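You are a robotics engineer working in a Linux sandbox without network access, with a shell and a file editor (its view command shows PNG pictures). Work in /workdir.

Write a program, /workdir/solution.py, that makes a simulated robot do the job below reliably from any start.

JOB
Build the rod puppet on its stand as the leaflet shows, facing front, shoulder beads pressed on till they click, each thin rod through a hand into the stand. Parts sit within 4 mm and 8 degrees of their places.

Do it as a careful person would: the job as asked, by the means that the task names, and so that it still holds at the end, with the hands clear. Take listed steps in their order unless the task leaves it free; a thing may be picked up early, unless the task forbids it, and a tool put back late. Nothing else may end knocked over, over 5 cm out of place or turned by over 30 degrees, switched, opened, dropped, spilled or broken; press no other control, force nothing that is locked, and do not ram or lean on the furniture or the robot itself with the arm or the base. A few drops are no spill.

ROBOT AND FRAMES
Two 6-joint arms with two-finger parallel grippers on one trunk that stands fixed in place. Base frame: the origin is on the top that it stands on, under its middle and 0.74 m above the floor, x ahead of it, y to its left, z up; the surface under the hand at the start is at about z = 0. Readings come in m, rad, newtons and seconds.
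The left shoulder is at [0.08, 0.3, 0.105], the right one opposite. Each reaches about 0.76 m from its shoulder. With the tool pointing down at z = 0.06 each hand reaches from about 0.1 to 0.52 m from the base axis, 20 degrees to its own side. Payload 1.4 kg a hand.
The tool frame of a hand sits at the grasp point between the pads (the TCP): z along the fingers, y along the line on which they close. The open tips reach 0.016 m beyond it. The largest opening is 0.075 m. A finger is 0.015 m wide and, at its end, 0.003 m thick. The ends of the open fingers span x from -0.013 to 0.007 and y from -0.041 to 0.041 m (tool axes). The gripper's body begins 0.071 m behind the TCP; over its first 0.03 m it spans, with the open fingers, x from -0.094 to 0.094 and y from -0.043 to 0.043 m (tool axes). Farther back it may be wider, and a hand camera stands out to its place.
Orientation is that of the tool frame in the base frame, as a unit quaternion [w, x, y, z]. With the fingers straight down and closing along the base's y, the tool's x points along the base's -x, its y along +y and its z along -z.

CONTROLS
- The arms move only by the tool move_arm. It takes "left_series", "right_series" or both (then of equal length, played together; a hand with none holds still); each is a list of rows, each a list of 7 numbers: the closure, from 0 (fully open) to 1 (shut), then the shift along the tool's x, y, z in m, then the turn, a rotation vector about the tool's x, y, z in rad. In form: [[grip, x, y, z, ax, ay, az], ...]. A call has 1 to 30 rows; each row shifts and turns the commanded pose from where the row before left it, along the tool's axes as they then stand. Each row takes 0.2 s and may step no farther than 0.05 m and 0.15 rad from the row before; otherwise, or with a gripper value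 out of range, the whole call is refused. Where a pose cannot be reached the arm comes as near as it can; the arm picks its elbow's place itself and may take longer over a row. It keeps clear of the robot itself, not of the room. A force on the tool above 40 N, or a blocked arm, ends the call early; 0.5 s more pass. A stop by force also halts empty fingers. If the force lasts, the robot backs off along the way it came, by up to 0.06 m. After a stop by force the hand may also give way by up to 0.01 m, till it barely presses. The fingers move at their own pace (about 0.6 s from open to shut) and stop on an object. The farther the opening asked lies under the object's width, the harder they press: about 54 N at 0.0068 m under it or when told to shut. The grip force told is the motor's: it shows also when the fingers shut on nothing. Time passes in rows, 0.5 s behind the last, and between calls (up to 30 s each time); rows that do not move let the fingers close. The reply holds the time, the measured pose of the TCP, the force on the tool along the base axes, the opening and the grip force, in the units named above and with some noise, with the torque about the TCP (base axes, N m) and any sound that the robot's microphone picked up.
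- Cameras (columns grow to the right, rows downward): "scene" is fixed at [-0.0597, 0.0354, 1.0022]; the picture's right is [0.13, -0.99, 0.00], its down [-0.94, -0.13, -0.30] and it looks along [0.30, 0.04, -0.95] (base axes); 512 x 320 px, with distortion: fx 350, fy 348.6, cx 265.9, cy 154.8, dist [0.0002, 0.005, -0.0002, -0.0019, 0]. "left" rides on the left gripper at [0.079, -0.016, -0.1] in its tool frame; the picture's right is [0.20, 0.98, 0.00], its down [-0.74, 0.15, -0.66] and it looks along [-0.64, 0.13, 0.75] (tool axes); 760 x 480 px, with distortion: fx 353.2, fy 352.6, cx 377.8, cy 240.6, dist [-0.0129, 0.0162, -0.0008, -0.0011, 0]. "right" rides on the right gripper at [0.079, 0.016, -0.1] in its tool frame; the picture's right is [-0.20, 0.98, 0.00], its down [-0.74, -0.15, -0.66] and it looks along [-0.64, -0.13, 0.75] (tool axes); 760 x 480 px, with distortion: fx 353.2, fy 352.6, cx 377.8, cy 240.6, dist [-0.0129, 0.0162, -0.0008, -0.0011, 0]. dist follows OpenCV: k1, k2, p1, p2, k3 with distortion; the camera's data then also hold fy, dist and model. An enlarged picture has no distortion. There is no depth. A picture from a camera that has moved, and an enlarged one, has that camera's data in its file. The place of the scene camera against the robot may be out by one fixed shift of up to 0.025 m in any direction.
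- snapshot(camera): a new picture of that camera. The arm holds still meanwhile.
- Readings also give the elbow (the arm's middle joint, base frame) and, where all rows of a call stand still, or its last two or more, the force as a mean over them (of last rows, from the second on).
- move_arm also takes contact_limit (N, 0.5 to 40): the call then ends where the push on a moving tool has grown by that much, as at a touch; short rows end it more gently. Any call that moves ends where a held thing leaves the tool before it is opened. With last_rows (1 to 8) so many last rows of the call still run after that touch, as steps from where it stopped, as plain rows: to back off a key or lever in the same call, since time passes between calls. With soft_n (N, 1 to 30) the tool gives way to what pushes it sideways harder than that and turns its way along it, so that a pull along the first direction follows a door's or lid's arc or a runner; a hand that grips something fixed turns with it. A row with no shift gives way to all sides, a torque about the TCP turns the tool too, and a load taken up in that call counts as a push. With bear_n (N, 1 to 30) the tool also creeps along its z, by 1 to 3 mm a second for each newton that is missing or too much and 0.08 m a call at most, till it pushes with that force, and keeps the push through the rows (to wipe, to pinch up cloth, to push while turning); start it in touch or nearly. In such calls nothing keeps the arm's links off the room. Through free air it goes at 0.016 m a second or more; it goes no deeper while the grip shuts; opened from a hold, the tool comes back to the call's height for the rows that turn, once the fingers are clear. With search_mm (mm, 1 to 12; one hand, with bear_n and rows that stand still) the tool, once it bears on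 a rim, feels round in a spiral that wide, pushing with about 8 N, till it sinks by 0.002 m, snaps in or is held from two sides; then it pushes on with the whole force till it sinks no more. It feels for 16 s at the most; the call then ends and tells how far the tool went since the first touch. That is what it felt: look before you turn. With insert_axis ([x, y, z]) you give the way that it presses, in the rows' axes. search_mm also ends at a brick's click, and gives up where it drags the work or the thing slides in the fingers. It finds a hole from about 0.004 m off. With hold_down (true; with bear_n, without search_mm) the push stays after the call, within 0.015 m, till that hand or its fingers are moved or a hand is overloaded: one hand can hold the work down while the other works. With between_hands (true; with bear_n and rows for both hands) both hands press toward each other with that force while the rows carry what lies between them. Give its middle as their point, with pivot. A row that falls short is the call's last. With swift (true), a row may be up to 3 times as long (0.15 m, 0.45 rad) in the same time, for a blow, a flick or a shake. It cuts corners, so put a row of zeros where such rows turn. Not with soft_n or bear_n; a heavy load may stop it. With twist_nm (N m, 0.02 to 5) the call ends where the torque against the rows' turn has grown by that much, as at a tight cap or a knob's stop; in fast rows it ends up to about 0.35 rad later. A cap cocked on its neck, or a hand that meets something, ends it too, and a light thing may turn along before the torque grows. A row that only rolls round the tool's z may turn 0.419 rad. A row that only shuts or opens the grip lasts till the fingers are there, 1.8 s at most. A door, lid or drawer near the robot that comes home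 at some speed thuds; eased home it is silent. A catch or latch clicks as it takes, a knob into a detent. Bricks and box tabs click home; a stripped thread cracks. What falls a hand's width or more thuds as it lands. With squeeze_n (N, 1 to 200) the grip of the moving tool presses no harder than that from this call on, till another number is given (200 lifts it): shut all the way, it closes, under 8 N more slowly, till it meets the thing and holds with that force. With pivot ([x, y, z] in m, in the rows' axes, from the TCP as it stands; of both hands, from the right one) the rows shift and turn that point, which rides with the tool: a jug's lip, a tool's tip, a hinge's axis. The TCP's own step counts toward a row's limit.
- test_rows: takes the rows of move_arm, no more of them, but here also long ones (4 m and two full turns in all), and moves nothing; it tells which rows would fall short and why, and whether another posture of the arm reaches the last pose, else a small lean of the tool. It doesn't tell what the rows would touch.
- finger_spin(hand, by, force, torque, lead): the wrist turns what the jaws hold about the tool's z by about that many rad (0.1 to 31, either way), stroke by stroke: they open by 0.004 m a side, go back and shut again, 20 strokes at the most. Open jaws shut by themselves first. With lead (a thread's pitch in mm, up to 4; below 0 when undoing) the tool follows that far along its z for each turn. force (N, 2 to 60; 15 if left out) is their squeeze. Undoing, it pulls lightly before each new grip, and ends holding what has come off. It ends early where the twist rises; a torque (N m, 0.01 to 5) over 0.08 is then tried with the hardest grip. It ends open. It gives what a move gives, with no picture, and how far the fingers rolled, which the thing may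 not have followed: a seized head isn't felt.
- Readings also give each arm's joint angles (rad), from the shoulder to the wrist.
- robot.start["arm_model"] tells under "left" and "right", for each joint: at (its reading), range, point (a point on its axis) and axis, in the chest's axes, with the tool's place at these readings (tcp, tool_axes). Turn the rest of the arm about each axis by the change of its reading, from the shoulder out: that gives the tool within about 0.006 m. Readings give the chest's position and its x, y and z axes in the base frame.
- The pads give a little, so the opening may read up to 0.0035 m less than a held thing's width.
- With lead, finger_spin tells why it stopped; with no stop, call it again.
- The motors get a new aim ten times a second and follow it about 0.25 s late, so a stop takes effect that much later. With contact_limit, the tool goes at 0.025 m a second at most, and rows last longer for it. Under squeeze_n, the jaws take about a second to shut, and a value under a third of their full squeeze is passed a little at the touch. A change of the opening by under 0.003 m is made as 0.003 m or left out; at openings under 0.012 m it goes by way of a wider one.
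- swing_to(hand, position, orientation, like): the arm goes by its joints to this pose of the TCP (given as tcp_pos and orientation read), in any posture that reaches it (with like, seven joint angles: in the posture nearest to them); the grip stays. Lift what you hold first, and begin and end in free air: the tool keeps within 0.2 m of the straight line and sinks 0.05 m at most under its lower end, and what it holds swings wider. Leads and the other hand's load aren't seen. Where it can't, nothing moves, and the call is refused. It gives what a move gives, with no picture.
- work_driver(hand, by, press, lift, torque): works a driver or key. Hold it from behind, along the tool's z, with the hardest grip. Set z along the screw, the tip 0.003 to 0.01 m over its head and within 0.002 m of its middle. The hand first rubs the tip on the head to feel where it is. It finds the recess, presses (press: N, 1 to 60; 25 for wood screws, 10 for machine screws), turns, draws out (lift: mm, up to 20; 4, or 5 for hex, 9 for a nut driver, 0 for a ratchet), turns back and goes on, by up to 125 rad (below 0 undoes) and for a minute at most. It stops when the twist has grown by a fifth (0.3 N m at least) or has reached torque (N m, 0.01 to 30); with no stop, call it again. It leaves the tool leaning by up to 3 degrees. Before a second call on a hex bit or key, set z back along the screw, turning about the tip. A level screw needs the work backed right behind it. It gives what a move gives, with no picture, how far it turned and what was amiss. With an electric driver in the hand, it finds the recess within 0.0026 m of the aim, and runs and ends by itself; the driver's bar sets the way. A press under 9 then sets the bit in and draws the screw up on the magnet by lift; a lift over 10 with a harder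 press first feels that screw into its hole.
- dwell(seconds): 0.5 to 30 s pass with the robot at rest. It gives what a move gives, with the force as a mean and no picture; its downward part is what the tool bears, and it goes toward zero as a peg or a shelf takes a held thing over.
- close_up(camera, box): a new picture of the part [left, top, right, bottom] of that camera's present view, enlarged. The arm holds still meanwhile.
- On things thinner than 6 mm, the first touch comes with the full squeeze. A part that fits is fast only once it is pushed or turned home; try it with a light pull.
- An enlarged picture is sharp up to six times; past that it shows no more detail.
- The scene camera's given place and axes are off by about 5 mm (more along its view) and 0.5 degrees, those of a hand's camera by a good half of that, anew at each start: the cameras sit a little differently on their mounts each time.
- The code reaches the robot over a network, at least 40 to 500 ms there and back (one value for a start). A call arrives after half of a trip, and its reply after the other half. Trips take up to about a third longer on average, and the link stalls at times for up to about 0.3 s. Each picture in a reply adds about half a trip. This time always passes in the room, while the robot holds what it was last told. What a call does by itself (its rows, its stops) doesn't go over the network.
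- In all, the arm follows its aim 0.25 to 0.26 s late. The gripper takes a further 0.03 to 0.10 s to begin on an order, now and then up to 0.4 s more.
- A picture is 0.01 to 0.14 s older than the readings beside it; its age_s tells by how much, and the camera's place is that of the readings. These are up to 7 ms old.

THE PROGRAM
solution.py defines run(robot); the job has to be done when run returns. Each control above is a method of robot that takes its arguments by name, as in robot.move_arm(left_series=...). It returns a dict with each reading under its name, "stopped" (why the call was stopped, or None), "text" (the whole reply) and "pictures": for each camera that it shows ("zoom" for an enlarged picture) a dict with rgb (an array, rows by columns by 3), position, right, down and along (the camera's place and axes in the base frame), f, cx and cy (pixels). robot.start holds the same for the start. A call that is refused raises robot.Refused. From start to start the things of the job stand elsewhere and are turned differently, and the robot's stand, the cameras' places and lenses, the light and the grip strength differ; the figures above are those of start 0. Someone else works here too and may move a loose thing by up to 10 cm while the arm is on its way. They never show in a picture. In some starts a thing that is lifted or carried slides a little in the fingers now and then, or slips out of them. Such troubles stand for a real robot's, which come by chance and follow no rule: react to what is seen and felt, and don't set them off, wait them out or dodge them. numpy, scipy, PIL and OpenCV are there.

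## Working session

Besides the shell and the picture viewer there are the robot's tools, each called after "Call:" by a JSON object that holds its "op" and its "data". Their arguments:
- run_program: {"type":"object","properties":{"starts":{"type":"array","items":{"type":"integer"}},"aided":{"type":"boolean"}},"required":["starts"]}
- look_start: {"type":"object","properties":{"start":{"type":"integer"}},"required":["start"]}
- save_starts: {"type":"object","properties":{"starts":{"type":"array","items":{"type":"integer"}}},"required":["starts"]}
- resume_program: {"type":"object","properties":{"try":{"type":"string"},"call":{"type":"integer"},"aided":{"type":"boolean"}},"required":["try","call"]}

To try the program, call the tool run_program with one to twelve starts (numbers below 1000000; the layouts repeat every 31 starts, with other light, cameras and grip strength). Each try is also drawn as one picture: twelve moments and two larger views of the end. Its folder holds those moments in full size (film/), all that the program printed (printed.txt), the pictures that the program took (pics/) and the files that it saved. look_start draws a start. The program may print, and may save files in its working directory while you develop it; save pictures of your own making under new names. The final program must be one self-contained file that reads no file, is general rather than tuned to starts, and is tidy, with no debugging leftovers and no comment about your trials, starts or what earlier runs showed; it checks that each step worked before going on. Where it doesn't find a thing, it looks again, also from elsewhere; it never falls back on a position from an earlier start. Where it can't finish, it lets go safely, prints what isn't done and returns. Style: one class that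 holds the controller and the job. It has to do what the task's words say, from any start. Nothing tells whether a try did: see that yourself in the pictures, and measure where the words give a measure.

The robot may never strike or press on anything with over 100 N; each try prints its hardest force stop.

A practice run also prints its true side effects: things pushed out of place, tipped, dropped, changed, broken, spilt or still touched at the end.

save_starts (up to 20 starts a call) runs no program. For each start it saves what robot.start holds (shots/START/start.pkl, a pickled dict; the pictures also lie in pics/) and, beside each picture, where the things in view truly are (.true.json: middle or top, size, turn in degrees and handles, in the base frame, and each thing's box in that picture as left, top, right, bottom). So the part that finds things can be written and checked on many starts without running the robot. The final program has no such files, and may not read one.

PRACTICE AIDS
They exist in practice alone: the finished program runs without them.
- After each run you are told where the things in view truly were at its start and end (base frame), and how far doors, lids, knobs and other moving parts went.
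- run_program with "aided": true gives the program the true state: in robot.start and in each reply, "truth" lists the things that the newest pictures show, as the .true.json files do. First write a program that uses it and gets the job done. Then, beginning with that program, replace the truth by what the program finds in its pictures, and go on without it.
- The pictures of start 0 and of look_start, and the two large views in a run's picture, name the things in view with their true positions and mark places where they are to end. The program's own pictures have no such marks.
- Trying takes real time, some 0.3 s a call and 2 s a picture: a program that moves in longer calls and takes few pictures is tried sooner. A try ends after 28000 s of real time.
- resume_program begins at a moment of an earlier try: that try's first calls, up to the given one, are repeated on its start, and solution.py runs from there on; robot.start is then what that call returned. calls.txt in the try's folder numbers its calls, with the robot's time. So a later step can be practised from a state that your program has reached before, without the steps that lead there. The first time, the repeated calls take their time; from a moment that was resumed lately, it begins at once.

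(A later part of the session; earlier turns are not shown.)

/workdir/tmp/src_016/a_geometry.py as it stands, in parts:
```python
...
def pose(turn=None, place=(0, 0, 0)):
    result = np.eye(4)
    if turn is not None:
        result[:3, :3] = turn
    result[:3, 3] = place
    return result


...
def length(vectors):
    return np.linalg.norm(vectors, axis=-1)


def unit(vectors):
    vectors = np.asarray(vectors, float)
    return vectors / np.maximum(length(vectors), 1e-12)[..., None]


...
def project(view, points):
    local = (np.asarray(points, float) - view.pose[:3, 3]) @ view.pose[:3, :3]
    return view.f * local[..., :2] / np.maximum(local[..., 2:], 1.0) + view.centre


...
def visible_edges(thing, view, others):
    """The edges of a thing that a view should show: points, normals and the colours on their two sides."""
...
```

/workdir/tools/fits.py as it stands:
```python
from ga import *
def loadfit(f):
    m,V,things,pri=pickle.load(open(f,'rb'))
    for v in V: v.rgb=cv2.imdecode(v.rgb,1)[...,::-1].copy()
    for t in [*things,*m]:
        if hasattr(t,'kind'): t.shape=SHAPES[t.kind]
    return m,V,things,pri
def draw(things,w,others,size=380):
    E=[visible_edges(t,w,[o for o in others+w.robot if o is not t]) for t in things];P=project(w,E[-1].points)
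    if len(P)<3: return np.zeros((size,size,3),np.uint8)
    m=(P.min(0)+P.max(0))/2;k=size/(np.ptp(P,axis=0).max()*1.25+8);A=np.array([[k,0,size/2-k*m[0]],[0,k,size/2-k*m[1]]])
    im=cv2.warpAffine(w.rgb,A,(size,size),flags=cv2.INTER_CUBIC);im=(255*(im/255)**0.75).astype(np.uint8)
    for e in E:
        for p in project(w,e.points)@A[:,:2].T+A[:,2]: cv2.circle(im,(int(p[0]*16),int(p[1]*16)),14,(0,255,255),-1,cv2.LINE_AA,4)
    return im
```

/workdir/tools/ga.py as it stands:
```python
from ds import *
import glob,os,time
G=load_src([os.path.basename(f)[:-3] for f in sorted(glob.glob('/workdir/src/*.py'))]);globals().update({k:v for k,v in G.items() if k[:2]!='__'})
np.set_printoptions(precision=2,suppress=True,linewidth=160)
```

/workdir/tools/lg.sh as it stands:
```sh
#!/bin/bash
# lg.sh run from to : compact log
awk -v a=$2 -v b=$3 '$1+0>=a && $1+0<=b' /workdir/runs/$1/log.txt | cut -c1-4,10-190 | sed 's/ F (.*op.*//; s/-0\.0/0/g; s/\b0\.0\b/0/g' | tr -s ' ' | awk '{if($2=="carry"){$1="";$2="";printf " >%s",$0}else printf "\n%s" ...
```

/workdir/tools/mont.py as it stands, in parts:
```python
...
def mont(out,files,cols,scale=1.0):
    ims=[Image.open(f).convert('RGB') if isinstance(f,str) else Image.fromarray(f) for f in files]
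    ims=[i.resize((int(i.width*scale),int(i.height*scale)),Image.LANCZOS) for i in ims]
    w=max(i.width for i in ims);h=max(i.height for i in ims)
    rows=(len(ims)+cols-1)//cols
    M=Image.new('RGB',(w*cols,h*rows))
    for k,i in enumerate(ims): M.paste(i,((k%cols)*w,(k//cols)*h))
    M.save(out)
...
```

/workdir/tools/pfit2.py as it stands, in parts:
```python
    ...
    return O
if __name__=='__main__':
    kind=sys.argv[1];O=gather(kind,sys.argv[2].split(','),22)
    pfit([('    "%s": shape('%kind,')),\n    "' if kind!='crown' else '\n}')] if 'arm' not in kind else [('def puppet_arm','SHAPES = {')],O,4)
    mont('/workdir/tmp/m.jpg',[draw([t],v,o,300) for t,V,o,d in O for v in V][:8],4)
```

Call:
{"op": "run_program", "data": {"starts": [0,1,3,4,5,6], "aided": true}}

```text
start 0: the program ran to its end; ended at 1130 s after 692 calls; force stops 0; side effects: none; picture: runs/017_start0/film.png
truly, at the start (base frame, m): thick main rod middle [0.392, -0.166, 0.101], turned -99.0 degrees; batik puppet skirt middle [0.185, 0.06, 0.039], turned -83.0 degrees; red sash ring middle [0.247, 0.126, 0.007], turned 142.0 degrees; green puppet torso middle [0.341, 0.271, 0.027], turned -53.0 degrees; blue collar middle [0.241, 0.307, 0.006], turned -45.0 degrees; white-faced puppet head middle [0.334, 0.16, 0.036], turned 126.0 degrees; gold puppet crown middle [0.393, 0.372, 0.021], turned 37.0 degrees; red-cuffed puppet arm middle [0.117, -0.109, 0.054], turned -64.0 degrees; thin hand rod middle [0.379, -0.243, 0.07], turned -99.0 degrees; blue-cuffed puppet arm middle [0.157, -0.192, 0.054], turned -64.0 degrees; thin hand rod middle [0.368, -0.312, 0.07], turned -99.0 degrees; red shoulder bead middle [0.26, -0.335, 0.008], turned -99.0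 degrees; red shoulder bead middle [0.298, -0.358, 0.008], turned 131.0 degrees; rod holder middle [0.375, -0.239, 0.013], turned -99.0 degrees; red paint tin middle [0.604, -0.388, 0.025], turned -99.0 degrees; white paint tin middle [0.568, -0.449, 0.025], turned -59.0 degrees
truly, at the end (base frame, m): batik puppet skirt middle [0.345, 0.019, 0.065], turned -24.0 degrees; red sash ring middle [0.345, 0.019, 0.111], turned 72.0 degrees; green puppet torso middle [0.345, 0.019, 0.144], turned -99.0 degrees; blue collar middle [0.344, 0.019, 0.174], turned -165.0 degrees; white-faced puppet head middle [0.346, 0.019, 0.216], turned -99.0 degrees; gold puppet crown middle [0.344, 0.019, 0.261], turned -11.0 degrees; red-cuffed puppet arm middle [0.33, 0.059, 0.133], turned -103.0 degrees; thin hand rod middle [0.308, 0.067, 0.07], turned -70.0 degrees; blue-cuffed puppet arm middle [0.318, -0.013, 0.132], turned -97.0 degrees; thin hand rod middle [0.295, -0.013, 0.07], turned -60.0 degrees; red shoulder bead middle [0.34, -0.01, 0.171], turned 16.0 degrees; red shoulder bead middle [0.35, 0.048, 0.171], turned 152.0 degrees; arm holder middle [0.145, -0.146, 0.042], turned -64.0 degrees; rod holder middle [0.375, -0.239, 0.013], turned -99.0 degrees; white paint tin middle [0.568, -0.449, 0.025], turned -59.0 degrees
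done

start 1: the program ran to its end; ended at 1509 s after 720 calls; force stops 0; side effects: none; picture: runs/017_start1/film.png
truly, at the start (base frame, m): thick main rod middle [0.383, -0.416, 0.101], turned -91.0 degrees; batik puppet skirt middle [0.485, -0.005, 0.039], turned 92.0 degrees; red sash ring middle [0.212, -0.173, 0.007], turned -98.0 degrees; green puppet torso middle [0.335, 0.24, 0.027], turned 10.0 degrees; blue collar middle [0.332, -0.042, 0.006], turned -80.0 degrees; white-faced puppet head middle [0.51, 0.157, 0.036], turned -52.0 degrees; gold puppet crown middle [0.419, -0.053, 0.021], turned -26.0 degrees; red-cuffed puppet arm middle [0.203, -0.394, 0.054], turned -137.0 degrees; thin hand rod middle [0.391, -0.489, 0.07], turned -90.0 degrees; blue-cuffed puppet arm middle [0.136, -0.457, 0.054], turned -137.0 degrees; thin hand rod middle [0.391, -0.559, 0.07], turned -90.0 degrees; red shoulder bead middle [0.226, -0.464, 0.008], turned -73.0 degrees; red shoulder bead middle [0.173, -0.576, 0.008], turned -114.0 degrees; arm holder middle [0.176, -0.432, 0.042], turned -137.0 degrees; rod holder middle [0.386, -0.487, 0.013], turned -90.0 degrees; folded yellow t-shirt middle [0.374, 0.649, 0.031], turned -98.0 degrees
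truly, at the end (base frame, m): thick main rod middle [0.346, -0.194, 0.101], turned -66.0 degrees; batik puppet skirt middle [0.346, -0.194, 0.065], turned 40.0 degrees; red sash ring middle [0.346, -0.194, 0.111], turned -62.0 degrees; green puppet torso middle [0.346, -0.194, 0.144], turned -100.0 degrees; blue collar middle [0.347, -0.194, 0.174], turned -98.0 degrees; white-faced puppet head middle [0.35, -0.195, 0.216], turned -99.0 degrees; gold puppet crown middle [0.347, -0.194, 0.261], turned -14.0 degrees; red-cuffed puppet arm middle [0.331, -0.155, 0.133], turned -101.0 degrees; thin hand rod middle [0.309, -0.147, 0.07], turned -60.0 degrees; blue-cuffed puppet arm middle [0.319, -0.226, 0.133], turned -99.0 degrees; thin hand rod middle [0.296, -0.226, 0.07], turned -19.0 degrees; red shoulder bead middle [0.351, -0.165, 0.171], turned -33.0 degrees; red shoulder bead middle [0.342, -0.223, 0.171], turned -18.0 degrees; arm holder middle [0.176, -0.434, 0.042], turned -137.0 degrees; rod holder middle [0.387, -0.487, 0.013], turned -90.0 degrees; folded yellow t-shirt middle [0.374, 0.649, 0.031], turned -98.0 degrees
done

start 3: the program ran to its end; ended at 1423 s after 725 calls; force stops 0; side effects: none; picture: runs/017_start3/film.png
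truly, at the start (base frame, m): thick main rod middle [0.427, -0.06, 0.101], turned -99.0 degrees; batik puppet skirt middle [0.442, 0.297, 0.039], turned 144.0 degrees; red sash ring middle [0.259, 0.256, 0.007], turned 62.0 degrees; green puppet torso middle [0.466, 0.526, 0.027], turned -64.0 degrees; blue collar middle [0.236, 0.172, 0.006], turned 169.0 degrees; white-faced puppet head middle [0.35, 0.237, 0.036], turned 156.0 degrees; gold puppet crown middle [0.277, 0.494, 0.021], turned -99.0 degrees; red-cuffed puppet arm middle [0.248, -0.023, 0.054], turned -89.0 degrees; thin hand rod middle [0.415, -0.137, 0.07], turned -99.0 degrees; blue-cuffed puppet arm middle [0.249, -0.115, 0.054], turned -90.0 degrees; thin hand rod middle [0.404, -0.206, 0.07], turned -99.0 degrees; rod holder middle [0.41, -0.133, 0.013], turned -99.0 degrees; white paint tin middle [0.604, -0.343, 0.025], turned -59.0 degrees; red paint tin middle [0.639, -0.282, 0.025], turned -99.0 degrees; arm holder middle [0.258, -0.069, 0.042], turned -90.0 degrees; puppet leaflet middle [0.656, 0.08, 0.133], turned -99.0 degrees
truly, at the end (base frame, m): batik puppet skirt middle [0.381, 0.125, 0.065], turned 145.0 degrees; red sash ring middle [0.381, 0.124, 0.111], turned -18.0 degrees; green puppet torso middle [0.381, 0.124, 0.144], turned -104.0 degrees; blue collar middle [0.381, 0.124, 0.174], turned 97.0 degrees; white-faced puppet head middle [0.383, 0.123, 0.216], turned -102.0 degrees; gold puppet crown middle [0.38, 0.124, 0.261], turned -132.0 degrees; red-cuffed puppet arm middle [0.369, 0.165, 0.133], turned -107.0 degrees; thin hand rod middle [0.346, 0.173, 0.07], turned -79.0 degrees; blue-cuffed puppet arm middle [0.352, 0.093, 0.132], turned -98.0 degrees; thin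 hand rod middle [0.329, 0.093, 0.07], turned -70.0 degrees; red shoulder bead middle [0.374, 0.096, 0.171], turned 14.0 degrees; red shoulder bead middle [0.388, 0.152, 0.171], turned 111.0 degrees; arm holder middle [0.257, -0.068, 0.042], turned -89.0 degrees; rod holder middle [0.41, -0.133, 0.013], turned -99.0 degrees
done

start 4: the program ran to its end; ended at 1376 s after 688 calls; force stops 0; side effects: none; picture: runs/017_start4/film.png
truly, at the start (base frame, m): thick main rod middle [0.381, -0.271, 0.101], turned -90.0 degrees; red sash ring middle [0.122, 0.047, 0.007], turned 10.0 degrees; green puppet torso middle [0.257, 0.388, 0.027], turned -61.0 degrees; blue collar middle [0.172, -0.04, 0.006], turned -71.0 degrees; white-faced puppet head middle [0.226, 0.03, 0.036], turned -48.0 degrees; gold puppet crown middle [0.493, 0.196, 0.021], turned -71.0 degrees; red-cuffed puppet arm middle [0.222, -0.274, 0.054], turned -86.0 degrees; thin hand rod middle [0.382, -0.349, 0.07], turned -90.0 degrees; blue-cuffed puppet arm middle [0.229, -0.366, 0.054], turned -86.0 degrees; thin hand rod middle [0.383, -0.419, 0.07], turned -90.0 degrees; rod holder middle [0.377, -0.346, 0.013], turned -90.0 degrees; arm holder middle [0.235, -0.32, 0.042], turned -86.0 degrees; red paint tin middle [0.604, -0.459, 0.025], turned -99.0 degrees; puppet leaflet middle [0.621, -0.097, 0.133], turned -99.0 degrees; white paint tin middle [0.568, -0.52, 0.025], turned -59.0 degrees
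truly, at the end (base frame, m): batik puppet skirt middle [0.347, -0.052, 0.065], turned -4.0 degrees; red sash ring middle [0.347, -0.052, 0.111], turned -59.0 degrees; green puppet torso middle [0.346, -0.052, 0.145], turned -104.0 degrees; blue collar middle [0.172, -0.04, 0.006], turned -71.0 degrees; white-faced puppet head middle [0.226, 0.03, 0.036], turned -48.0 degrees; gold puppet crown middle [0.493, 0.196, 0.021], turned -71.0 degrees; red-cuffed puppet arm middle [0.334, -0.012, 0.132], turned -103.0 degrees; thin hand rod middle [0.382, -0.349, 0.07], turned -90.0 degrees; blue-cuffed puppet arm middle [0.317, -0.083, 0.132], turned -97.0 degrees; thin hand rod middle [0.383, -0.419, 0.07], turned -90.0 degrees; red shoulder bead middle [-0.052, -0.331, 0.007], turned -15.0 degrees; arm holder middle [0.236, -0.32, 0.042], turned -86.0 degrees; rod holder middle [0.377, -0.346, 0.013], turned -90.0 degrees
['blue arm'] Missing('the bead is not where it was')

start 5: the program ran to its end; ended at 1316 s after 776 calls; force stops 0; side effects: none; picture: runs/017_start5/film.png
truly, at the start (base frame, m): thick main rod middle [0.499, -0.148, 0.101], turned -65.0 degrees; batik puppet skirt middle [0.22, 0.08, 0.039], turned -76.0 degrees; red sash ring middle [0.211, -0.088, 0.007], turned -105.0 degrees; green puppet torso middle [0.311, 0.204, 0.027], turned 80.0 degrees; blue collar middle [0.253, -0.202, 0.006], turned -145.0 degrees; white-faced puppet head middle [0.177, 0.179, 0.036], turned -15.0 degrees; gold puppet crown middle [0.038, 0.138, 0.021], turned 169.0 degrees; red-cuffed puppet arm middle [0.412, -0.267, 0.054], turned -83.0 degrees; thin hand rod middle [0.533, -0.218, 0.07], turned -65.0 degrees; blue-cuffed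 puppet arm middle [0.423, -0.358, 0.054], turned -84.0 degrees; thin hand rod middle [0.563, -0.282, 0.07], turned -65.0 degrees; red shoulder bead middle [0.477, -0.469, 0.008], turned -62.0 degrees; arm holder middle [0.426, -0.311, 0.042], turned -83.0 degrees; rod holder middle [0.527, -0.218, 0.013], turned -65.0 degrees; puppet leaflet middle [0.558, 0.12, 0.133], turned -54.0 degrees; white paint tin middle [0.82, -0.216, 0.025], turned -14.0 degrees
truly, at the end (base frame, m): batik puppet skirt middle [0.332, -0.042, 0.065], turned -20.0 degrees; red sash ring middle [0.332, -0.042, 0.111], turned -160.0 degrees; green puppet torso middle [0.332, -0.041, 0.144], turned -52.0 degrees; blue collar middle [0.332, -0.041, 0.174], turned -159.0 degrees; white-faced puppet head middle [0.334, -0.039, 0.216], turned -53.0 degrees; gold puppet crown middle [0.332, -0.041, 0.261], turned 145.0 degrees; red-cuffed puppet arm middle [0.293, -0.025, 0.133], turned -56.0 degrees; thin hand rod middle [0.272, -0.035, 0.07], turned -65.0 degrees; blue-cuffed puppet arm middle [0.338, -0.084, 0.133], turned -48.0 degrees; thin hand rod middle [0.322, -0.101, 0.07], turned -21.0 degrees; red shoulder bead middle [0.35, -0.064, 0.171], turned -26.0 degrees; red shoulder bead middle [0.314, -0.018, 0.171], turned -53.0 degrees; arm holder middle [0.427, -0.311, 0.042], turned -83.0 degrees; rod holder middle [0.527, -0.218, 0.013], turned -65.0 degrees; puppet leaflet middle [0.558, 0.12, 0.133], turned -54.0 degrees
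done

start 6: the program ran to its end; ended at 1791 s after 1116 calls; force stops 0; side effects: puppet stick0 is still touched; picture: runs/017_start6/film.png
truly, at the start (base frame, m): thick main rod middle [0.442, -0.16, 0.101], turned -103.0 degrees; batik puppet skirt middle [0.493, 0.208, 0.039], turned 153.0 degrees; red sash ring middle [0.229, 0.12, 0.007], turned 173.0 degrees; green puppet torso middle [0.551, 0.404, 0.027], turned -101.0 degrees; blue collar middle [0.404, 0.412, 0.006], turned 107.0 degrees; white-faced puppet head middle [0.459, 0.304, 0.036], turned -13.0 degrees; gold puppet crown middle [0.321, 0.276, 0.021], turned 8.0 degrees; red-cuffed puppet arm middle [0.146, -0.097, 0.054], turned -62.0 degrees; thin hand rod middle [0.425, -0.236, 0.07], turned -103.0 degrees; blue-cuffed puppet arm middle [0.188, -0.179, 0.054], turned -63.0 degrees; thin hand rod middle [0.409, -0.298, 0.07], turned -103.0 degrees; rod holder middle [0.42, -0.232, 0.013], turned -103.0 degrees; white paint tin middle [0.604, -0.414, 0.025], turned -59.0 degrees; red paint tin middle [0.639, -0.353, 0.025], turned -99.0 degrees; arm holder middle [0.175, -0.134, 0.042], turned -62.0 degrees; puppet leaflet middle [0.656, 0.009, 0.133], turned -99.0 degrees
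truly, at the end (base frame, m): batik puppet skirt middle [0.381, 0.054, 0.065], turned 120.0 degrees; red sash ring middle [0.38, 0.053, 0.111], turned -126.0 degrees; green puppet torso middle [0.38, 0.053, 0.144], turned -95.0 degrees; blue collar middle [0.38, 0.054, 0.174], turned 52.0 degrees; white-faced puppet head middle [0.382, 0.053, 0.216], turned -99.0 degrees; gold puppet crown middle [0.379, 0.054, 0.261], turned -81.0 degrees; red-cuffed puppet arm middle [0.364, 0.094, 0.132], turned -106.0 degrees; thin hand rod middle [0.343, 0.102, 0.197], turned -90.0 degrees; blue-cuffed puppet arm middle [0.355, 0.023, 0.133], turned -104.0 degrees; thin hand rod middle [0.409, -0.298, 0.07], turned -103.0 degrees; red shoulder bead middle [0.383, 0.082, 0.171], turned -137.0 degrees; red shoulder bead middle [0.377, 0.025, 0.171], turned -71.0 degrees; arm holder middle [0.174, -0.134, 0.042], turned -62.0 degrees; puppet leaflet middle [0.656, 0.009, 0.133], turned -99.0 degrees; rod holder middle [0.421, -0.232, 0.013], turned -103.0 degrees
['crown'] Setback('the left arm was stopped')
```

```bash
cd /workdir; ls runs/017_start3/film | tr '\n' ' '; for k in 0 1 3 4 5 6; do echo "--- $k"; grep -E "SETBACK|FORGET|ERROR|REFUSED|STOPPED|TEXT" runs/017_start$k/log.txt | cut -c1-4,10-130 | head -24; done
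```

```text
00_0s.png 01_51s.png 02_126s.png 03_200s.png 04_301s.png 05_439s.png 06_578s.png 07_758s.png 08_902s.png 09_1087s.png 10_1226s.png 11_1423s.png --- 0
 355 TEXT heard: snap
 394 TEXT heard: snap
--- 1
 390 TEXT heard: snap
 432 TEXT heard: snap
--- 3
 381 TEXT heard: snap
 420 TEXT heard: snap
--- 4
  70 FORGET bead
 251 FORGET bead
 357 FORGET bead
 485 TEXT right hand out of reach, approached as far as the arm can: row 5 (row 5: the arm would meet the robot's body; short
 485 SETBACK pick Setback the right arm was stopped
 497 TEXT right hand out of reach, approached as far as the arm can: row 4 (row 4: the arm would meet the robot's body; short
 497 SETBACK pick Setback the right arm was stopped
 509 TEXT right hand out of reach, approached as far as the arm can: row 4 (row 4: the arm would meet the robot's body; short
 509 SETBACK pick Setback the right arm was stopped
 526 SETBACK pick Missing the bead is not between the fingers
 526 FORGET bead
 688 SETBACK pick Missing the bead is not where it was
 688 ERROR [('build', 2112), ('persist', 2105), ('add_part', 2080), ('fetch', 2068), ('pick', 1817), ('inspect', 1808)] Missi
--- 5
 392 TEXT heard: snap
 434 TEXT heard: snap
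 505 SETBACK pick Missing the head is not where it was
 505 FORGET head
 572 TEXT left hand out of reach, approached as far as the arm can: row 6 (row 6: the arm would meet the robot's body; short 
 572 SETBACK pick Setback the left arm was stopped
--- 6
 558 TEXT heard: snap
 883 TEXT heard: snap
1082 SETBACK measure Setback the left arm was stopped
1091 TEXT left hand out of reach, approached as far as the arm can: row 14 (row 14: joint 4 at its end (1 is at the shoulder)
1091 SETBACK measure Setback the left arm was stopped
1096 TEXT left hand out of reach, approached as far as the arm can: row 3 (row 3: joint 4 at its end (1 is at the shoulder); 
1096 SETBACK measure Setback the left arm was stopped
1101 TEXT left hand out of reach, approached as far as the arm can: row 2 (row 2: joint 4 at its end (1 is at the shoulder); 
1101 SETBACK measure Setback the left arm was stopped
1106 TEXT left hand out of reach, approached as far as the arm can: row 2 (row 2: joint 4 at its end (1 is at the shoulder); 
1106 SETBACK measure Setback the left arm was stopped
1111 TEXT left hand out of reach, approached as far as the arm can: row 2 (row 2: joint 4 at its end (1 is at the shoulder); 
1111 SETBACK measure Setback the left arm was stopped
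1116 TEXT left hand out of reach, approached as far as the arm can: row 2 (row 2: joint 4 at its end (1 is at the shoulder); 
1116 SETBACK measure Setback the left arm was stopped
1116 ERROR [('build', 2112), ('persist', 2105), ('add_part', 2083), ('mount', 2011), ('engage', 1944), ('measure', 1922), ('o
```

View /workdir/runs/017_start3/film.png

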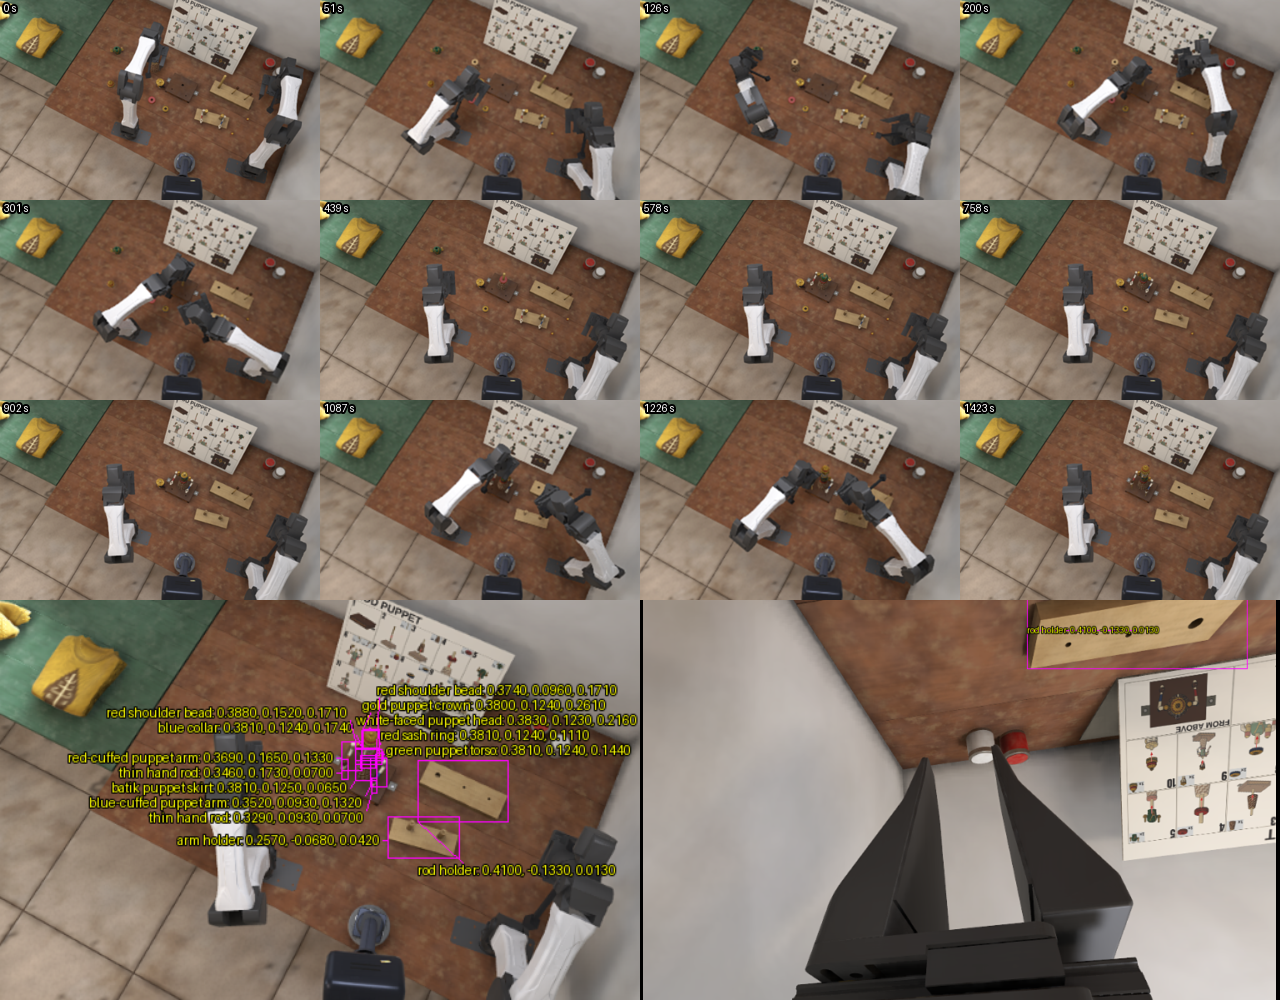

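```bash
cd /workdir; for k in 0 1 3 4 5 6; do d=runs/017_start$k; echo $k $(stat -c %y $d/state_a_main_rod.pkl | cut -c12-19) $(stat -c %y $d/state_a_first_bead.pkl | cut -c12-19) $(stat -c %y $d/log.txt | cut -c12-19) $(stat -c %y $d/film.png | cut -c12-19) $(grep STEP $d/log.txt | tail -1) $(awk '{print $4}' $d/calls.txt | sort | uniq -c | tr -s ' \n' ' '); done; grep STEP runs/017_start3/log.txt | tr -s ' ' | tr '\n' ';'; ls -l --time-style=full-iso runs/017_start6/fits | awk '{print substr($7,1,8),$9}' | awk 'NR%12==2' | tr '\n' ';'; free -m
```

```text
0 11:24:44 11:35:44 11:53:13 00:00:00 633 1018 === STEP a second thin rod cpu 132 155 close_up 445 move_arm 61 snapshot 31 swing_to
1 11:26:08 11:38:46 12:00:19 00:00:00 664 1389 === STEP a second thin rod cpu 151 168 close_up 464 move_arm 59 snapshot 29 swing_to
3 11:25:43 11:37:31 12:03:05 00:00:00 623 1223 === STEP a second thin rod cpu 140 172 close_up 469 move_arm 56 snapshot 28 swing_to
4 11:26:38 11:42:50 11:53:52 00:00:00 472 825 === STEP a first bead cpu 137 183 close_up 364 move_arm 121 snapshot 20 swing_to
5 11:25:15 11:38:02 12:00:51 00:00:00 686 1154 === STEP a second thin rod cpu 141 180 close_up 501 move_arm 65 snapshot 30 swing_to
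6 11:25:46 11:45:25 12:14:12 00:00:00 1032 1606 === STEP a first thin rod cpu 215 282 close_up 740 move_arm 55 snapshot 39 swing_to
 52 126 === STEP a main rod cpu 44; 106 228 === STEP a skirt cpu 49; 162 345 === STEP a sash cpu 57; 206 430 === STEP a torso cpu 64; 245 501 === STEP a red arm cpu 69; 283 570 === STEP a blue arm cpu 76; 319 630 === STEP a first bead cpu 82; 387 745 === STEP a second bead cpu 92; 426 817 === STEP f torso cpu 97; 428 817 === STEP a collar cpu 98; 466 890 === STEP a head cpu 102; 522 1018 === STEP a crown cpu 118; 558 1090 === STEP f torso cpu 125; 560 1090 === STEP a first thin rod cpu 126; 623 1223 === STEP a second thin rod cpu 140;11:26:01 0060_mainrod.pkl;11:30:38 0164_skirt.pkl;11:33:55 0250_torso.pkl;11:35:51 0309_bluearm.pkl;11:38:18 0359_bluearm.pkl;11:40:55 0414_bluearm.pkl;11:42:58 0460_torso.pkl;11:45:53 0529_bead.pkl;11:48:01 0588_torso.pkl;11:50:29 0643_bead.pkl;11:52:53 0685_bead.pkl;11:55:21 0730_torso.pkl;11:57:58 0780_bead.pkl;12:00:15 0825_torso.pkl;12:02:36 0870_bead.pkl;12:05:01 0936_collar.pkl;12:07:48 1014_crown.pkl;12:10:01 1061_thinrod.pkl;               total        used        free      shared  buff/cache   available
Mem:            3984         388        2866          13         967        3596
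Swap:              0           0           0
```

```bash
cd /workdir; grep STEP runs/017_start6/log.txt | cut -c1-4,19-40 | tr -s ' ' | tr '\n' ';'; tools/lg.sh 017_start6 290 420 | cut -c1-230 | grep -v "fit [a-z]* torso s[0-9/]* d([^)]*) r([^)]*)$" | head -50
```

```text
 53 a main rod cpu 42; 103 a skirt cpu 49; 164 a sash cpu 59; 209 a torso cpu 65; 250 a red arm cpu 72; 298 a blue arm cpu 80; 512 a first bead cpu 138; 564 a second bead cpu 143; 889 f torso cpu 191; 913 a collar cpu 193; 950 a head cpu 197; 989 a crown cpu 204;1028 f torso cpu 211;1032 a first thin rod cpu ; > -2.0 (0.2 -0.8 -2.4) > -5.9 (0.1 0.1 -5.6) > 0 (-0.3 0 -0.6) > 0 (0.1 0.9 1.3)
 293 let go
 298 fit ls torso s69/230 d(-0.3 -0.5 0) r(0.2 1.1 0.3) red arm s74/391 d(-0.4 0.1 0.6) r(-0.7 -1.6 -0.6)
 298 home red arm True (-0.6 0.7 0.6) yaw -0.3
 298 === STEP a blue arm cpu 80
 301 plan blue arm right tilt -35 w15 cost 5.0 at(200 -177 73) (0.00)
 305 fit r blue arm s64/205 d(2.6 3.6 0.6) r(0.1 -0.3 -2.3)
 309 fit r blue arm s58/200 d(0.5 -0.1 0.3) r(-0.1 -0.1 1.0)
 311 picked op 14.3 off (-0.3 0 0.9)
 315 fit r blue arm s67/260 d(0.2 -1.5 1.8) r(-0.9 -0.8 -2.7)
 315 fit r blue arm s71/260 d(0.1 -1.9 2.8) r(-2.9 -1.2 -2.7)
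 320 fit rsl torso s63/543 d(-0.2 -0.1 0.2) r(0.1 -0.1 -0.5) blue arm s69/354 d(0.6 -0.8 1.0) r(-0.9 -0.3 -3.1)
 320 fit rsl torso s63/542 d(-0.2 -0.1 0.2) r(0 0 -0.5) blue arm s69/356 d(0.8 -0.3 0.9) r(-1.7 -0.1 -3.2)
 320 measured (4.3 -0.3 20.9) tilt (-0.9 -0.5) (-0.1 0) > 8.0 (1.1 -0.6 8.7)
 324 fit rsl torso s60/470 d(0.1 -0.1 0.2) r(0.1 -0.1 -0.6) blue arm s68/356 d(-1.2 -1.2 -0.6) r(-1.1 -0.5 -3.2)
 324 fit rsl torso s60/475 d(0.1 -0.1 0.2) r(0.1 -0.1 -0.6) blue arm s68/359 d(-1.0 -0.7 -0.9) r(-2.0 -0.2 -3.2)
 324 measured (0 -1.5 8.0) tilt (-0.4 0.1) (-0.1 -0.1) > 3.0 (0.4 -0.1 0.6) > -2.9 (0.1 0.1 0.9) > -2.6 (0.8 0.4 -0.4) > -3.9 (0.9 0.5 -0.6) > 7.0 (-0.4 0 8.9)
 332 fit rsl torso s61/445 d(0.2 0.2 0.2) r(0.1 0 -0.5) blue arm s65/357 d(-0.6 0.5 0.1) r(-1.2 -0.6 -2.9)
 332 fit rsl torso s61/443 d(0.2 0.3 0.2) r(0.2 0 -0.6) blue arm s65/359 d(0.1 1.7 -0.6) r(-3.4 0.4 -3.3)
 332 measured (-1.0 0.6 8.9) tilt (-0.3 -0.2) (0 -0.1) > 3.0 (-0.4 0.6 6.4) > 3.0 (-0.6 0.2 3.5) > -2.0 (0.3 0 0.7) > -2.8 (0.1 0.6 -0.2) > -3.7 (0.6 0.1 -0.5) > 7.0 (0.2 0.2 8.6)
 341 fit rsl torso s61/442 d(0.4 0.4 0.1) r(0.1 0 -0.4) blue arm s65/357 d(-0.7 -1.2 0.1) r(-1.4 -0.5 -3.2)
 341 fit rsl torso s61/444 d(0.4 0.3 0.1) r(0.1 -0.1 -0.4) blue arm s66/359 d(-0.4 -0.5 -0.2) r(-2.5 -0.1 -3.2)
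 341 measured (-0.8 -1.1 8.7) tilt (-0.1 0.2) (-0.1 -0.1) > 3.0 (-1.3 -1.0 5.5) > 3.0 (0.3 0.8 3.6) > 3.0 (-1.0 0.2 0.7) > 3.0 (-0.4 0.1 1.7) > -2.0 (-0.8 0.7 0) > -3.5 (-0.7 0.8 -0.2) > -3.7 (0.1 0.8 0.6) > 7.0 (0 0.4 8.1)
 351 fit rl torso s63/379 d(0 -0.2 0) r(0 -0.2 0.2) blue arm s64/260 d(-0.6 -0.6 0.9) r(-1.1 -0.8 -3.1)
 351 fit rl torso s63/379 d(-0.1 -0.2 0) r(0 -0.1 0.2) blue arm s66/260 d(0.4 1.4 -0.1) r(-5.6 1.0 -3.3)
 351 measured (-0.5 -0.3 9.0) tilt (-1.0 -0.3) (-0.2 0) > 3.0 (-0.6 -0.3 3.4) > -2.0 (0 0 0.5) > -3.0 (0.1 0.1 0.5) > -3.0 (0.5 0.4 1.6) > 7.0 (0.4 0.3 7.6)
 359 fit rsl torso s60/449 d(0.1 -0.1 0.2) r(0 -0.1 -0.9) blue arm s63/355 d(0.9 0.2 0.3) r(-1.0 -0.6 -3.1)
 359 fit rsl torso s60/448 d(0.1 0 0.1) r(0 0 -1.0) blue arm s63/357 d(1.3 1.1 -0.1) r(-2.4 -0.1 -3.2)
 359 measured (1.5 1.8 7.7) tilt (-0.4 -0.3) (-0.1 0) > 3.0 (-2.9 -1.3 2.6) > 3.0 (1.5 1.1 4.0) > 3.0 (0.6 0.4 3.5) > 3.0 (0.9 0.2 3.3) > -2.0 (1.0 0.6 1.6) > -2.0 (1.5 0.4 0.4) > -3.1 (1.4 0.3 0.8) > 7.0 (0.2 0 8.1)
 370 fit rsl torso s61/462 d(0.2 0 0.1) r(0 -0.1 -0.4) blue arm s68/357 d(-0.2 -0.8 -0.8) r(-1.2 -0.8 -3.7)
 370 fit rsl torso s61/461 d(0.2 0 0.1) r(0 -0.1 -0.4) blue arm s68/359 d(0 -0.2 -1.1) r(-2.3 -0.4 -3.9)
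 370 measured (-0.9 -1.5 7.1) tilt (-0.4 0.3) (-0.1 0) > 3.0 (-0.2 -0.4 2.8) > -2.0 (0.4 0.5 0.6) > -2.9 (0.6 0.8 -0.5) > -4.0 (1.0 0.9 -0.7) > 7.0 (0.4 0.3 10.0)
 378 fit rsl torso s60/469 d(0.1 -0.1 0.1) r(0 -0.2 -0.5) blue arm s67/349 d(-0.4 0.1 -0.1) r(-1.1 -0.7 -3.3)
 378 fit rsl torso s60/468 d(0.2 -0.2 0.1) r(0 -0.3 -0.5) blue arm s67/358 d(-0.2 0.4 -0.3) r(-1.8 -0.5 -3.4)
 378 measured (1.4 0.8 9.8) tilt (-1.0 -0.2) (-0.3 0) > 3.0 (-0.4 -0.8 3.5) > 3.0 (1.5 0.2 3.6) > 3.0 (-0.5 -0.9 3.1) > 3.0 (-0.3 -0.5 2.9) > -2.0 (1.0 0 0.6) > -2.9 (0.9 0.3 -0.7) > -4.2 (1.5 -0.1 -0.9) > -4.4 (1.1 0.1 -1.0) > 7.
 390 fit rsl torso s60/458 d(0.1 0.1 0) r(-0.1 -0.2 -0.4) blue arm s68/355 d(0.5 -0.8 0.2) r(-1.5 -0.7 -3.5)
 390 fit rsl torso s61/458 d(0.1 0.1 0.1) r(-0.1 -0.2 -0.3) blue arm s69/358 d(0.8 -0.2 -0.2) r(-2.5 -0.3 -3.5)
 390 measured (-0.7 -0.2 11.5) tilt (-0.7 -0.2) (-0.2 0.1) > 3.0 (-0.6 -0.5 1.4) > 3.0 (0.6 1.3 6.2) > 3.0 (0.1 0.7 4.1) > -2.0 (-0.1 0.7 0.6) > -2.9 (0 0.3 -0.5) > -4.0 (-0.2 0.4 -0.6) > 7.0 (0 0.5 6.9)
 400 fit rsl torso s60/458 d(0.6 0 0) r(-0.1 -0.2 -0.4) blue arm s67/355 d(-1.3 -0.6 1.2) r(-1.4 -0.7 -3.6)
 400 fit rsl torso s60/461 d(0.5 0 0) r(-0.1 -0.2 -0.5) blue arm s68/356 d(-0.5 1.0 0.3) r(-3.8 0.4 -3.6)
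 400 measured (-1.4 -1.6 8.1) tilt (-0.6 0.3) (-0.2 0.1) > 3.0 (-2.1 -1.3 1.5) > 3.0 (-0.7 -0.1 2.3) > 3.0 (0.2 -0.1 3.1) > -2.0 (0.6 1.1 1.7) > -2.0 (1.2 1.0 0.7) > -2.8 (0.9 1.1 1.1) > 7.0 (0.5 1.0 7.4)
 410 fit rsl torso s60/483 d(-0.2 -0.2 0.2) r(0 -0.2 -0.1) blue arm s67/373 d(1.8 1.8 -1.6) r(-3.0 0 -3.0)
 410 fit rsl torso s61/473 d(0 -0.1 0.2) r(0 -0.1 -0.3) blue arm s66/373 d(2.0 1.9 -1.6) r(-3.8 0.2 -3.6)
 410 measured (3.5 4.8 5.6) tilt (0 1.7) (-0.3 0.1) > 8.0 (-0.3 1.9 10.3)
 414 fit rsl torso s62/437 d(0.5 0.3 0.1) r(0.1 -0.1 -0.4) blue arm s70/354 d(-2.1 -1.0 -0.4) r(-1.6 -0.5 -3.8)
 414 fit rsl torso s61/440 d(0.5 0.3 0.1) r(0.1 -0.1 -0.4) blue arm s71/361 d(-1.6 0.1 -0.9) r(-3.4 0.1 -4.0)
 414 measured (-2.6 1.2 9.9) tilt (-1.6 -1.5) (-0.2 0) > 3.0 (-1.3 0.9 2.0) > 3.0 (-1.2 1.3 2.8) > 3.0 (-0.9 1.2 2.7) > 3.0 (-0.9 0.7 2.7) > -2.0 (-0.3 1.1 0.4) > -3.1 (0.3 1.7 -0.3)
```

```bash
cd /workdir; export OPENBLAS_NUM_THREADS=1; cat > tools/zf.py <<'E'
"zf.py size_mm files... : zoomed overlays about the foot of the last mover"
from fits import *
def zoom(things,w,others,point,mm,size=400):
    E=[visible_edges(t,w,[o for o in others+w.robot if o is not t]) for t in things];m=project(w,point);k=size/(mm*w.f/length(point-w.pose[:3,3]))
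    u=unit(project(w,point+UP)-m);R=np.array([[-u[1],u[0]],[-u[0],-u[1]]])*k;A=np.c_[R,size/2-R@m]
    im=cv2.warpAffine(w.rgb,A,(size,size),flags=cv2.INTER_CUBIC);im=(255*(im/255)**0.75).astype(np.uint8)
    for e,c in zip(E[::-1],((0,255,255),(255,0,255))):
        for p in project(w,e.points)@A[:,:2].T+A[:,2]: cv2.circle(im,(int(p[0]*16),int(p[1]*16)),16,c,-1,cv2.LINE_AA,4)
    cv2.putText(im,w.camera[0],(4,14),0,.5,(255,255,0));return im
if __name__=='__main__':
    ims=[]
    for f in sys.argv[2:]:
        m,V,things,pri=loadfit(glob.glob('/workdir/runs/'+f.replace(':','/fits/')+'*')[0])
        ims+=[zoom(m,w,things,m[-1].pose[:3,3],float(sys.argv[1])) for w in V]
    mont('/workdir/tmp/m.jpg',ims,3)
E
python tools/zf.py 50 017_start6:0332_blue 017_start6:0370_blue; tools/lg.sh 017_start6 560 660 | cut -c1-230 | grep -v "fit [a-z]* torso s[0-9/]* d([^)]*) r([^)]*)$" | head -30
```

```text
 564 fit lr red arm s54/225 d(0.7 -0.1 0.1) r(0 -1.1 -0.1) bead s78/136 d(0.5 -0.2 -0.1) r(-0.2 0.3 0)
 564 home first bead True (0.1 -0.1 -0.2) yaw -9.9
 564 === STEP a second bead cpu 143
 567 plan second bead right tilt -35 w14 cost 4.5 at(285 -211 0) (0.00)
 571 fit r bead s81/84 d(-0.1 -0.4 0) r(0 0 0)
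 575 fit r bead s76/81 d(0 0.3 0) r(0 0 0)
 579 picked op 12.5 off (1.1 0 -0.5)
 583 fit r bead s77/51 d(-0.1 -0.2 0.7) r(-0.2 0 0)
 588 fit rl torso s58/386 d(-1.0 -0.6 0.2) r(0.2 0.3 -0.1) bead s83/66 d(3.3 2.5 0.7) r(0.5 -0.3 0)
 588 measured (7.9 1.9 20.2) tilt (-0.4 -0.6) (0.2 -0.2) > 8.0 (0.8 -1.4 8.7)
 591 fit rl torso s59/399 d(-0.2 -0.1 0) r(0 0 0.2) bead s83/83 d(-0.1 0.3 -0.7) r(0.4 0 0)
 591 measured (0.9 -1.1 7.9) tilt (0.6 -0.2) (0 0) > 3.0 (1.1 -0.9 3.5) > 3.0 (0.9 -0.3 2.9) > 3.0 (0.8 -0.2 3.0) > 3.0 (0.9 -0.2 2.9) > -2.0 (-0.8 -1.1 -1.3) > -4.8 (3.0 2.6 0.7) > -2.8 (1.2 0.3 -1.8) > -5.3 (0.1 -0.1 -4.4)
 606 fit rl torso s56/320 d(-0.1 0.6 0.7) r(1.6 -0.1 0.1) bead s53/62 d(-1.0 2.3 0.1) r(0.5 -0.3 0)
 606 fit rl torso s55/320 d(-0.1 0.6 0.7) r(1.6 -0.1 0.1) bead s56/60 d(-1.0 2.4 0.1) r(0.9 -0.9 0)
 606 measured (0.3 -0.3 -8.6) tilt (0.5 0.7) (-0.1 -1.6) > 8.0 (0.1 1.1 9.8)
 610 fit rl torso s62/338 d(0.2 -0.4 -0.2) r(-0.3 0.2 -0.2) bead s74/95 d(-1.8 0.8 -0.9) r(0.3 0.1 0)
 610 fit rl torso s62/338 d(0.2 -0.4 -0.2) r(-0.3 0.3 -0.2) bead s74/94 d(-1.8 0.8 -0.9) r(0.2 0 0)
 610 measured (-2.9 1.8 9.0) tilt (-0.3 -1.5) (0.2 0.3) > 3.0 (-1.6 1.9 2.6) > 3.0 (-0.5 0.7 3.1) > 3.0 (-0.8 0.9 3.1) > 3.0 (-0.3 0.4 3.1) > -2.0 (-2.0 -0.4 -1.9) > -5.4 (-0.6 -1.2 -1.5) > -5.0 (0.4 1.7 -4.2)
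 624 fit rl torso s56/334 d(-0.2 0.7 0.7) r(1.7 0 0.3) bead s59/50 d(1.0 0.4 0.9) r(0.8 -0.7 0)
 624 fit rl torso s56/335 d(-0.1 0.8 0.8) r(1.7 -0.1 0.3) bead s58/51 d(1.1 0.4 1.0) r(1.5 -1.6 0)
 624 measured (0.4 -0.2 -8.4) tilt (0.2 0.9) (-0.1 -1.7) > 8.0 (-1.8 1.5 9.6)
 628 fit rl torso s62/341 d(0.2 -0.4 -0.2) r(-0.3 0.4 -0.4) bead s76/88 d(-0.6 -0.9 -0.7) r(0.5 -0.2 0)
 628 measured (-4.3 0.6 9.0) tilt (0.3 -1.4) (0.4 0.3) > 3.0 (-1.0 1.4 1.7) > 3.0 (-0.2 0.2 2.9) > -2.0 (0 0.6 -2.2) > -5.7 (-0.2 -0.3 -4.8)
 639 fit r bead s84/52 d(-0.4 -0.2 0.6) r(0.8 -0.5 0)
 643 fit rl torso s60/397 d(-0.3 -0.4 0) r(-0.1 0.1 0) bead s85/78 d(1.7 0.3 0) r(0.8 -0.3 0)
 643 measured (1.7 0.8 18.7) tilt (0.1 -0.1) (0.1 0.1) > 8.0 (0.2 0 9.3)
 646 fit rl torso s59/362 d(0 -0.3 -0.1) r(-0.3 0.1 0.1) bead s82/84 d(-0.1 -0.6 -0.5) r(0.5 -0.4 0)
 646 measured (-0.1 -0.7 8.9) tilt (0 0) (0.1 0.3) > 3.0 (0.6 0.2 1.4) > -2.1 (0.3 -0.2 -0.3) > -3.8 (0.4 -0.1 -2.2) > -5.7 (0.3 0.3 -6.4)
 657 fit rl torso s54/317 d(0.1 0.7 0.8) r(1.8 -0.2 0.1) bead s61/55 d(0.4 0.6 0.2) r(0.5 -0.5 0)
```

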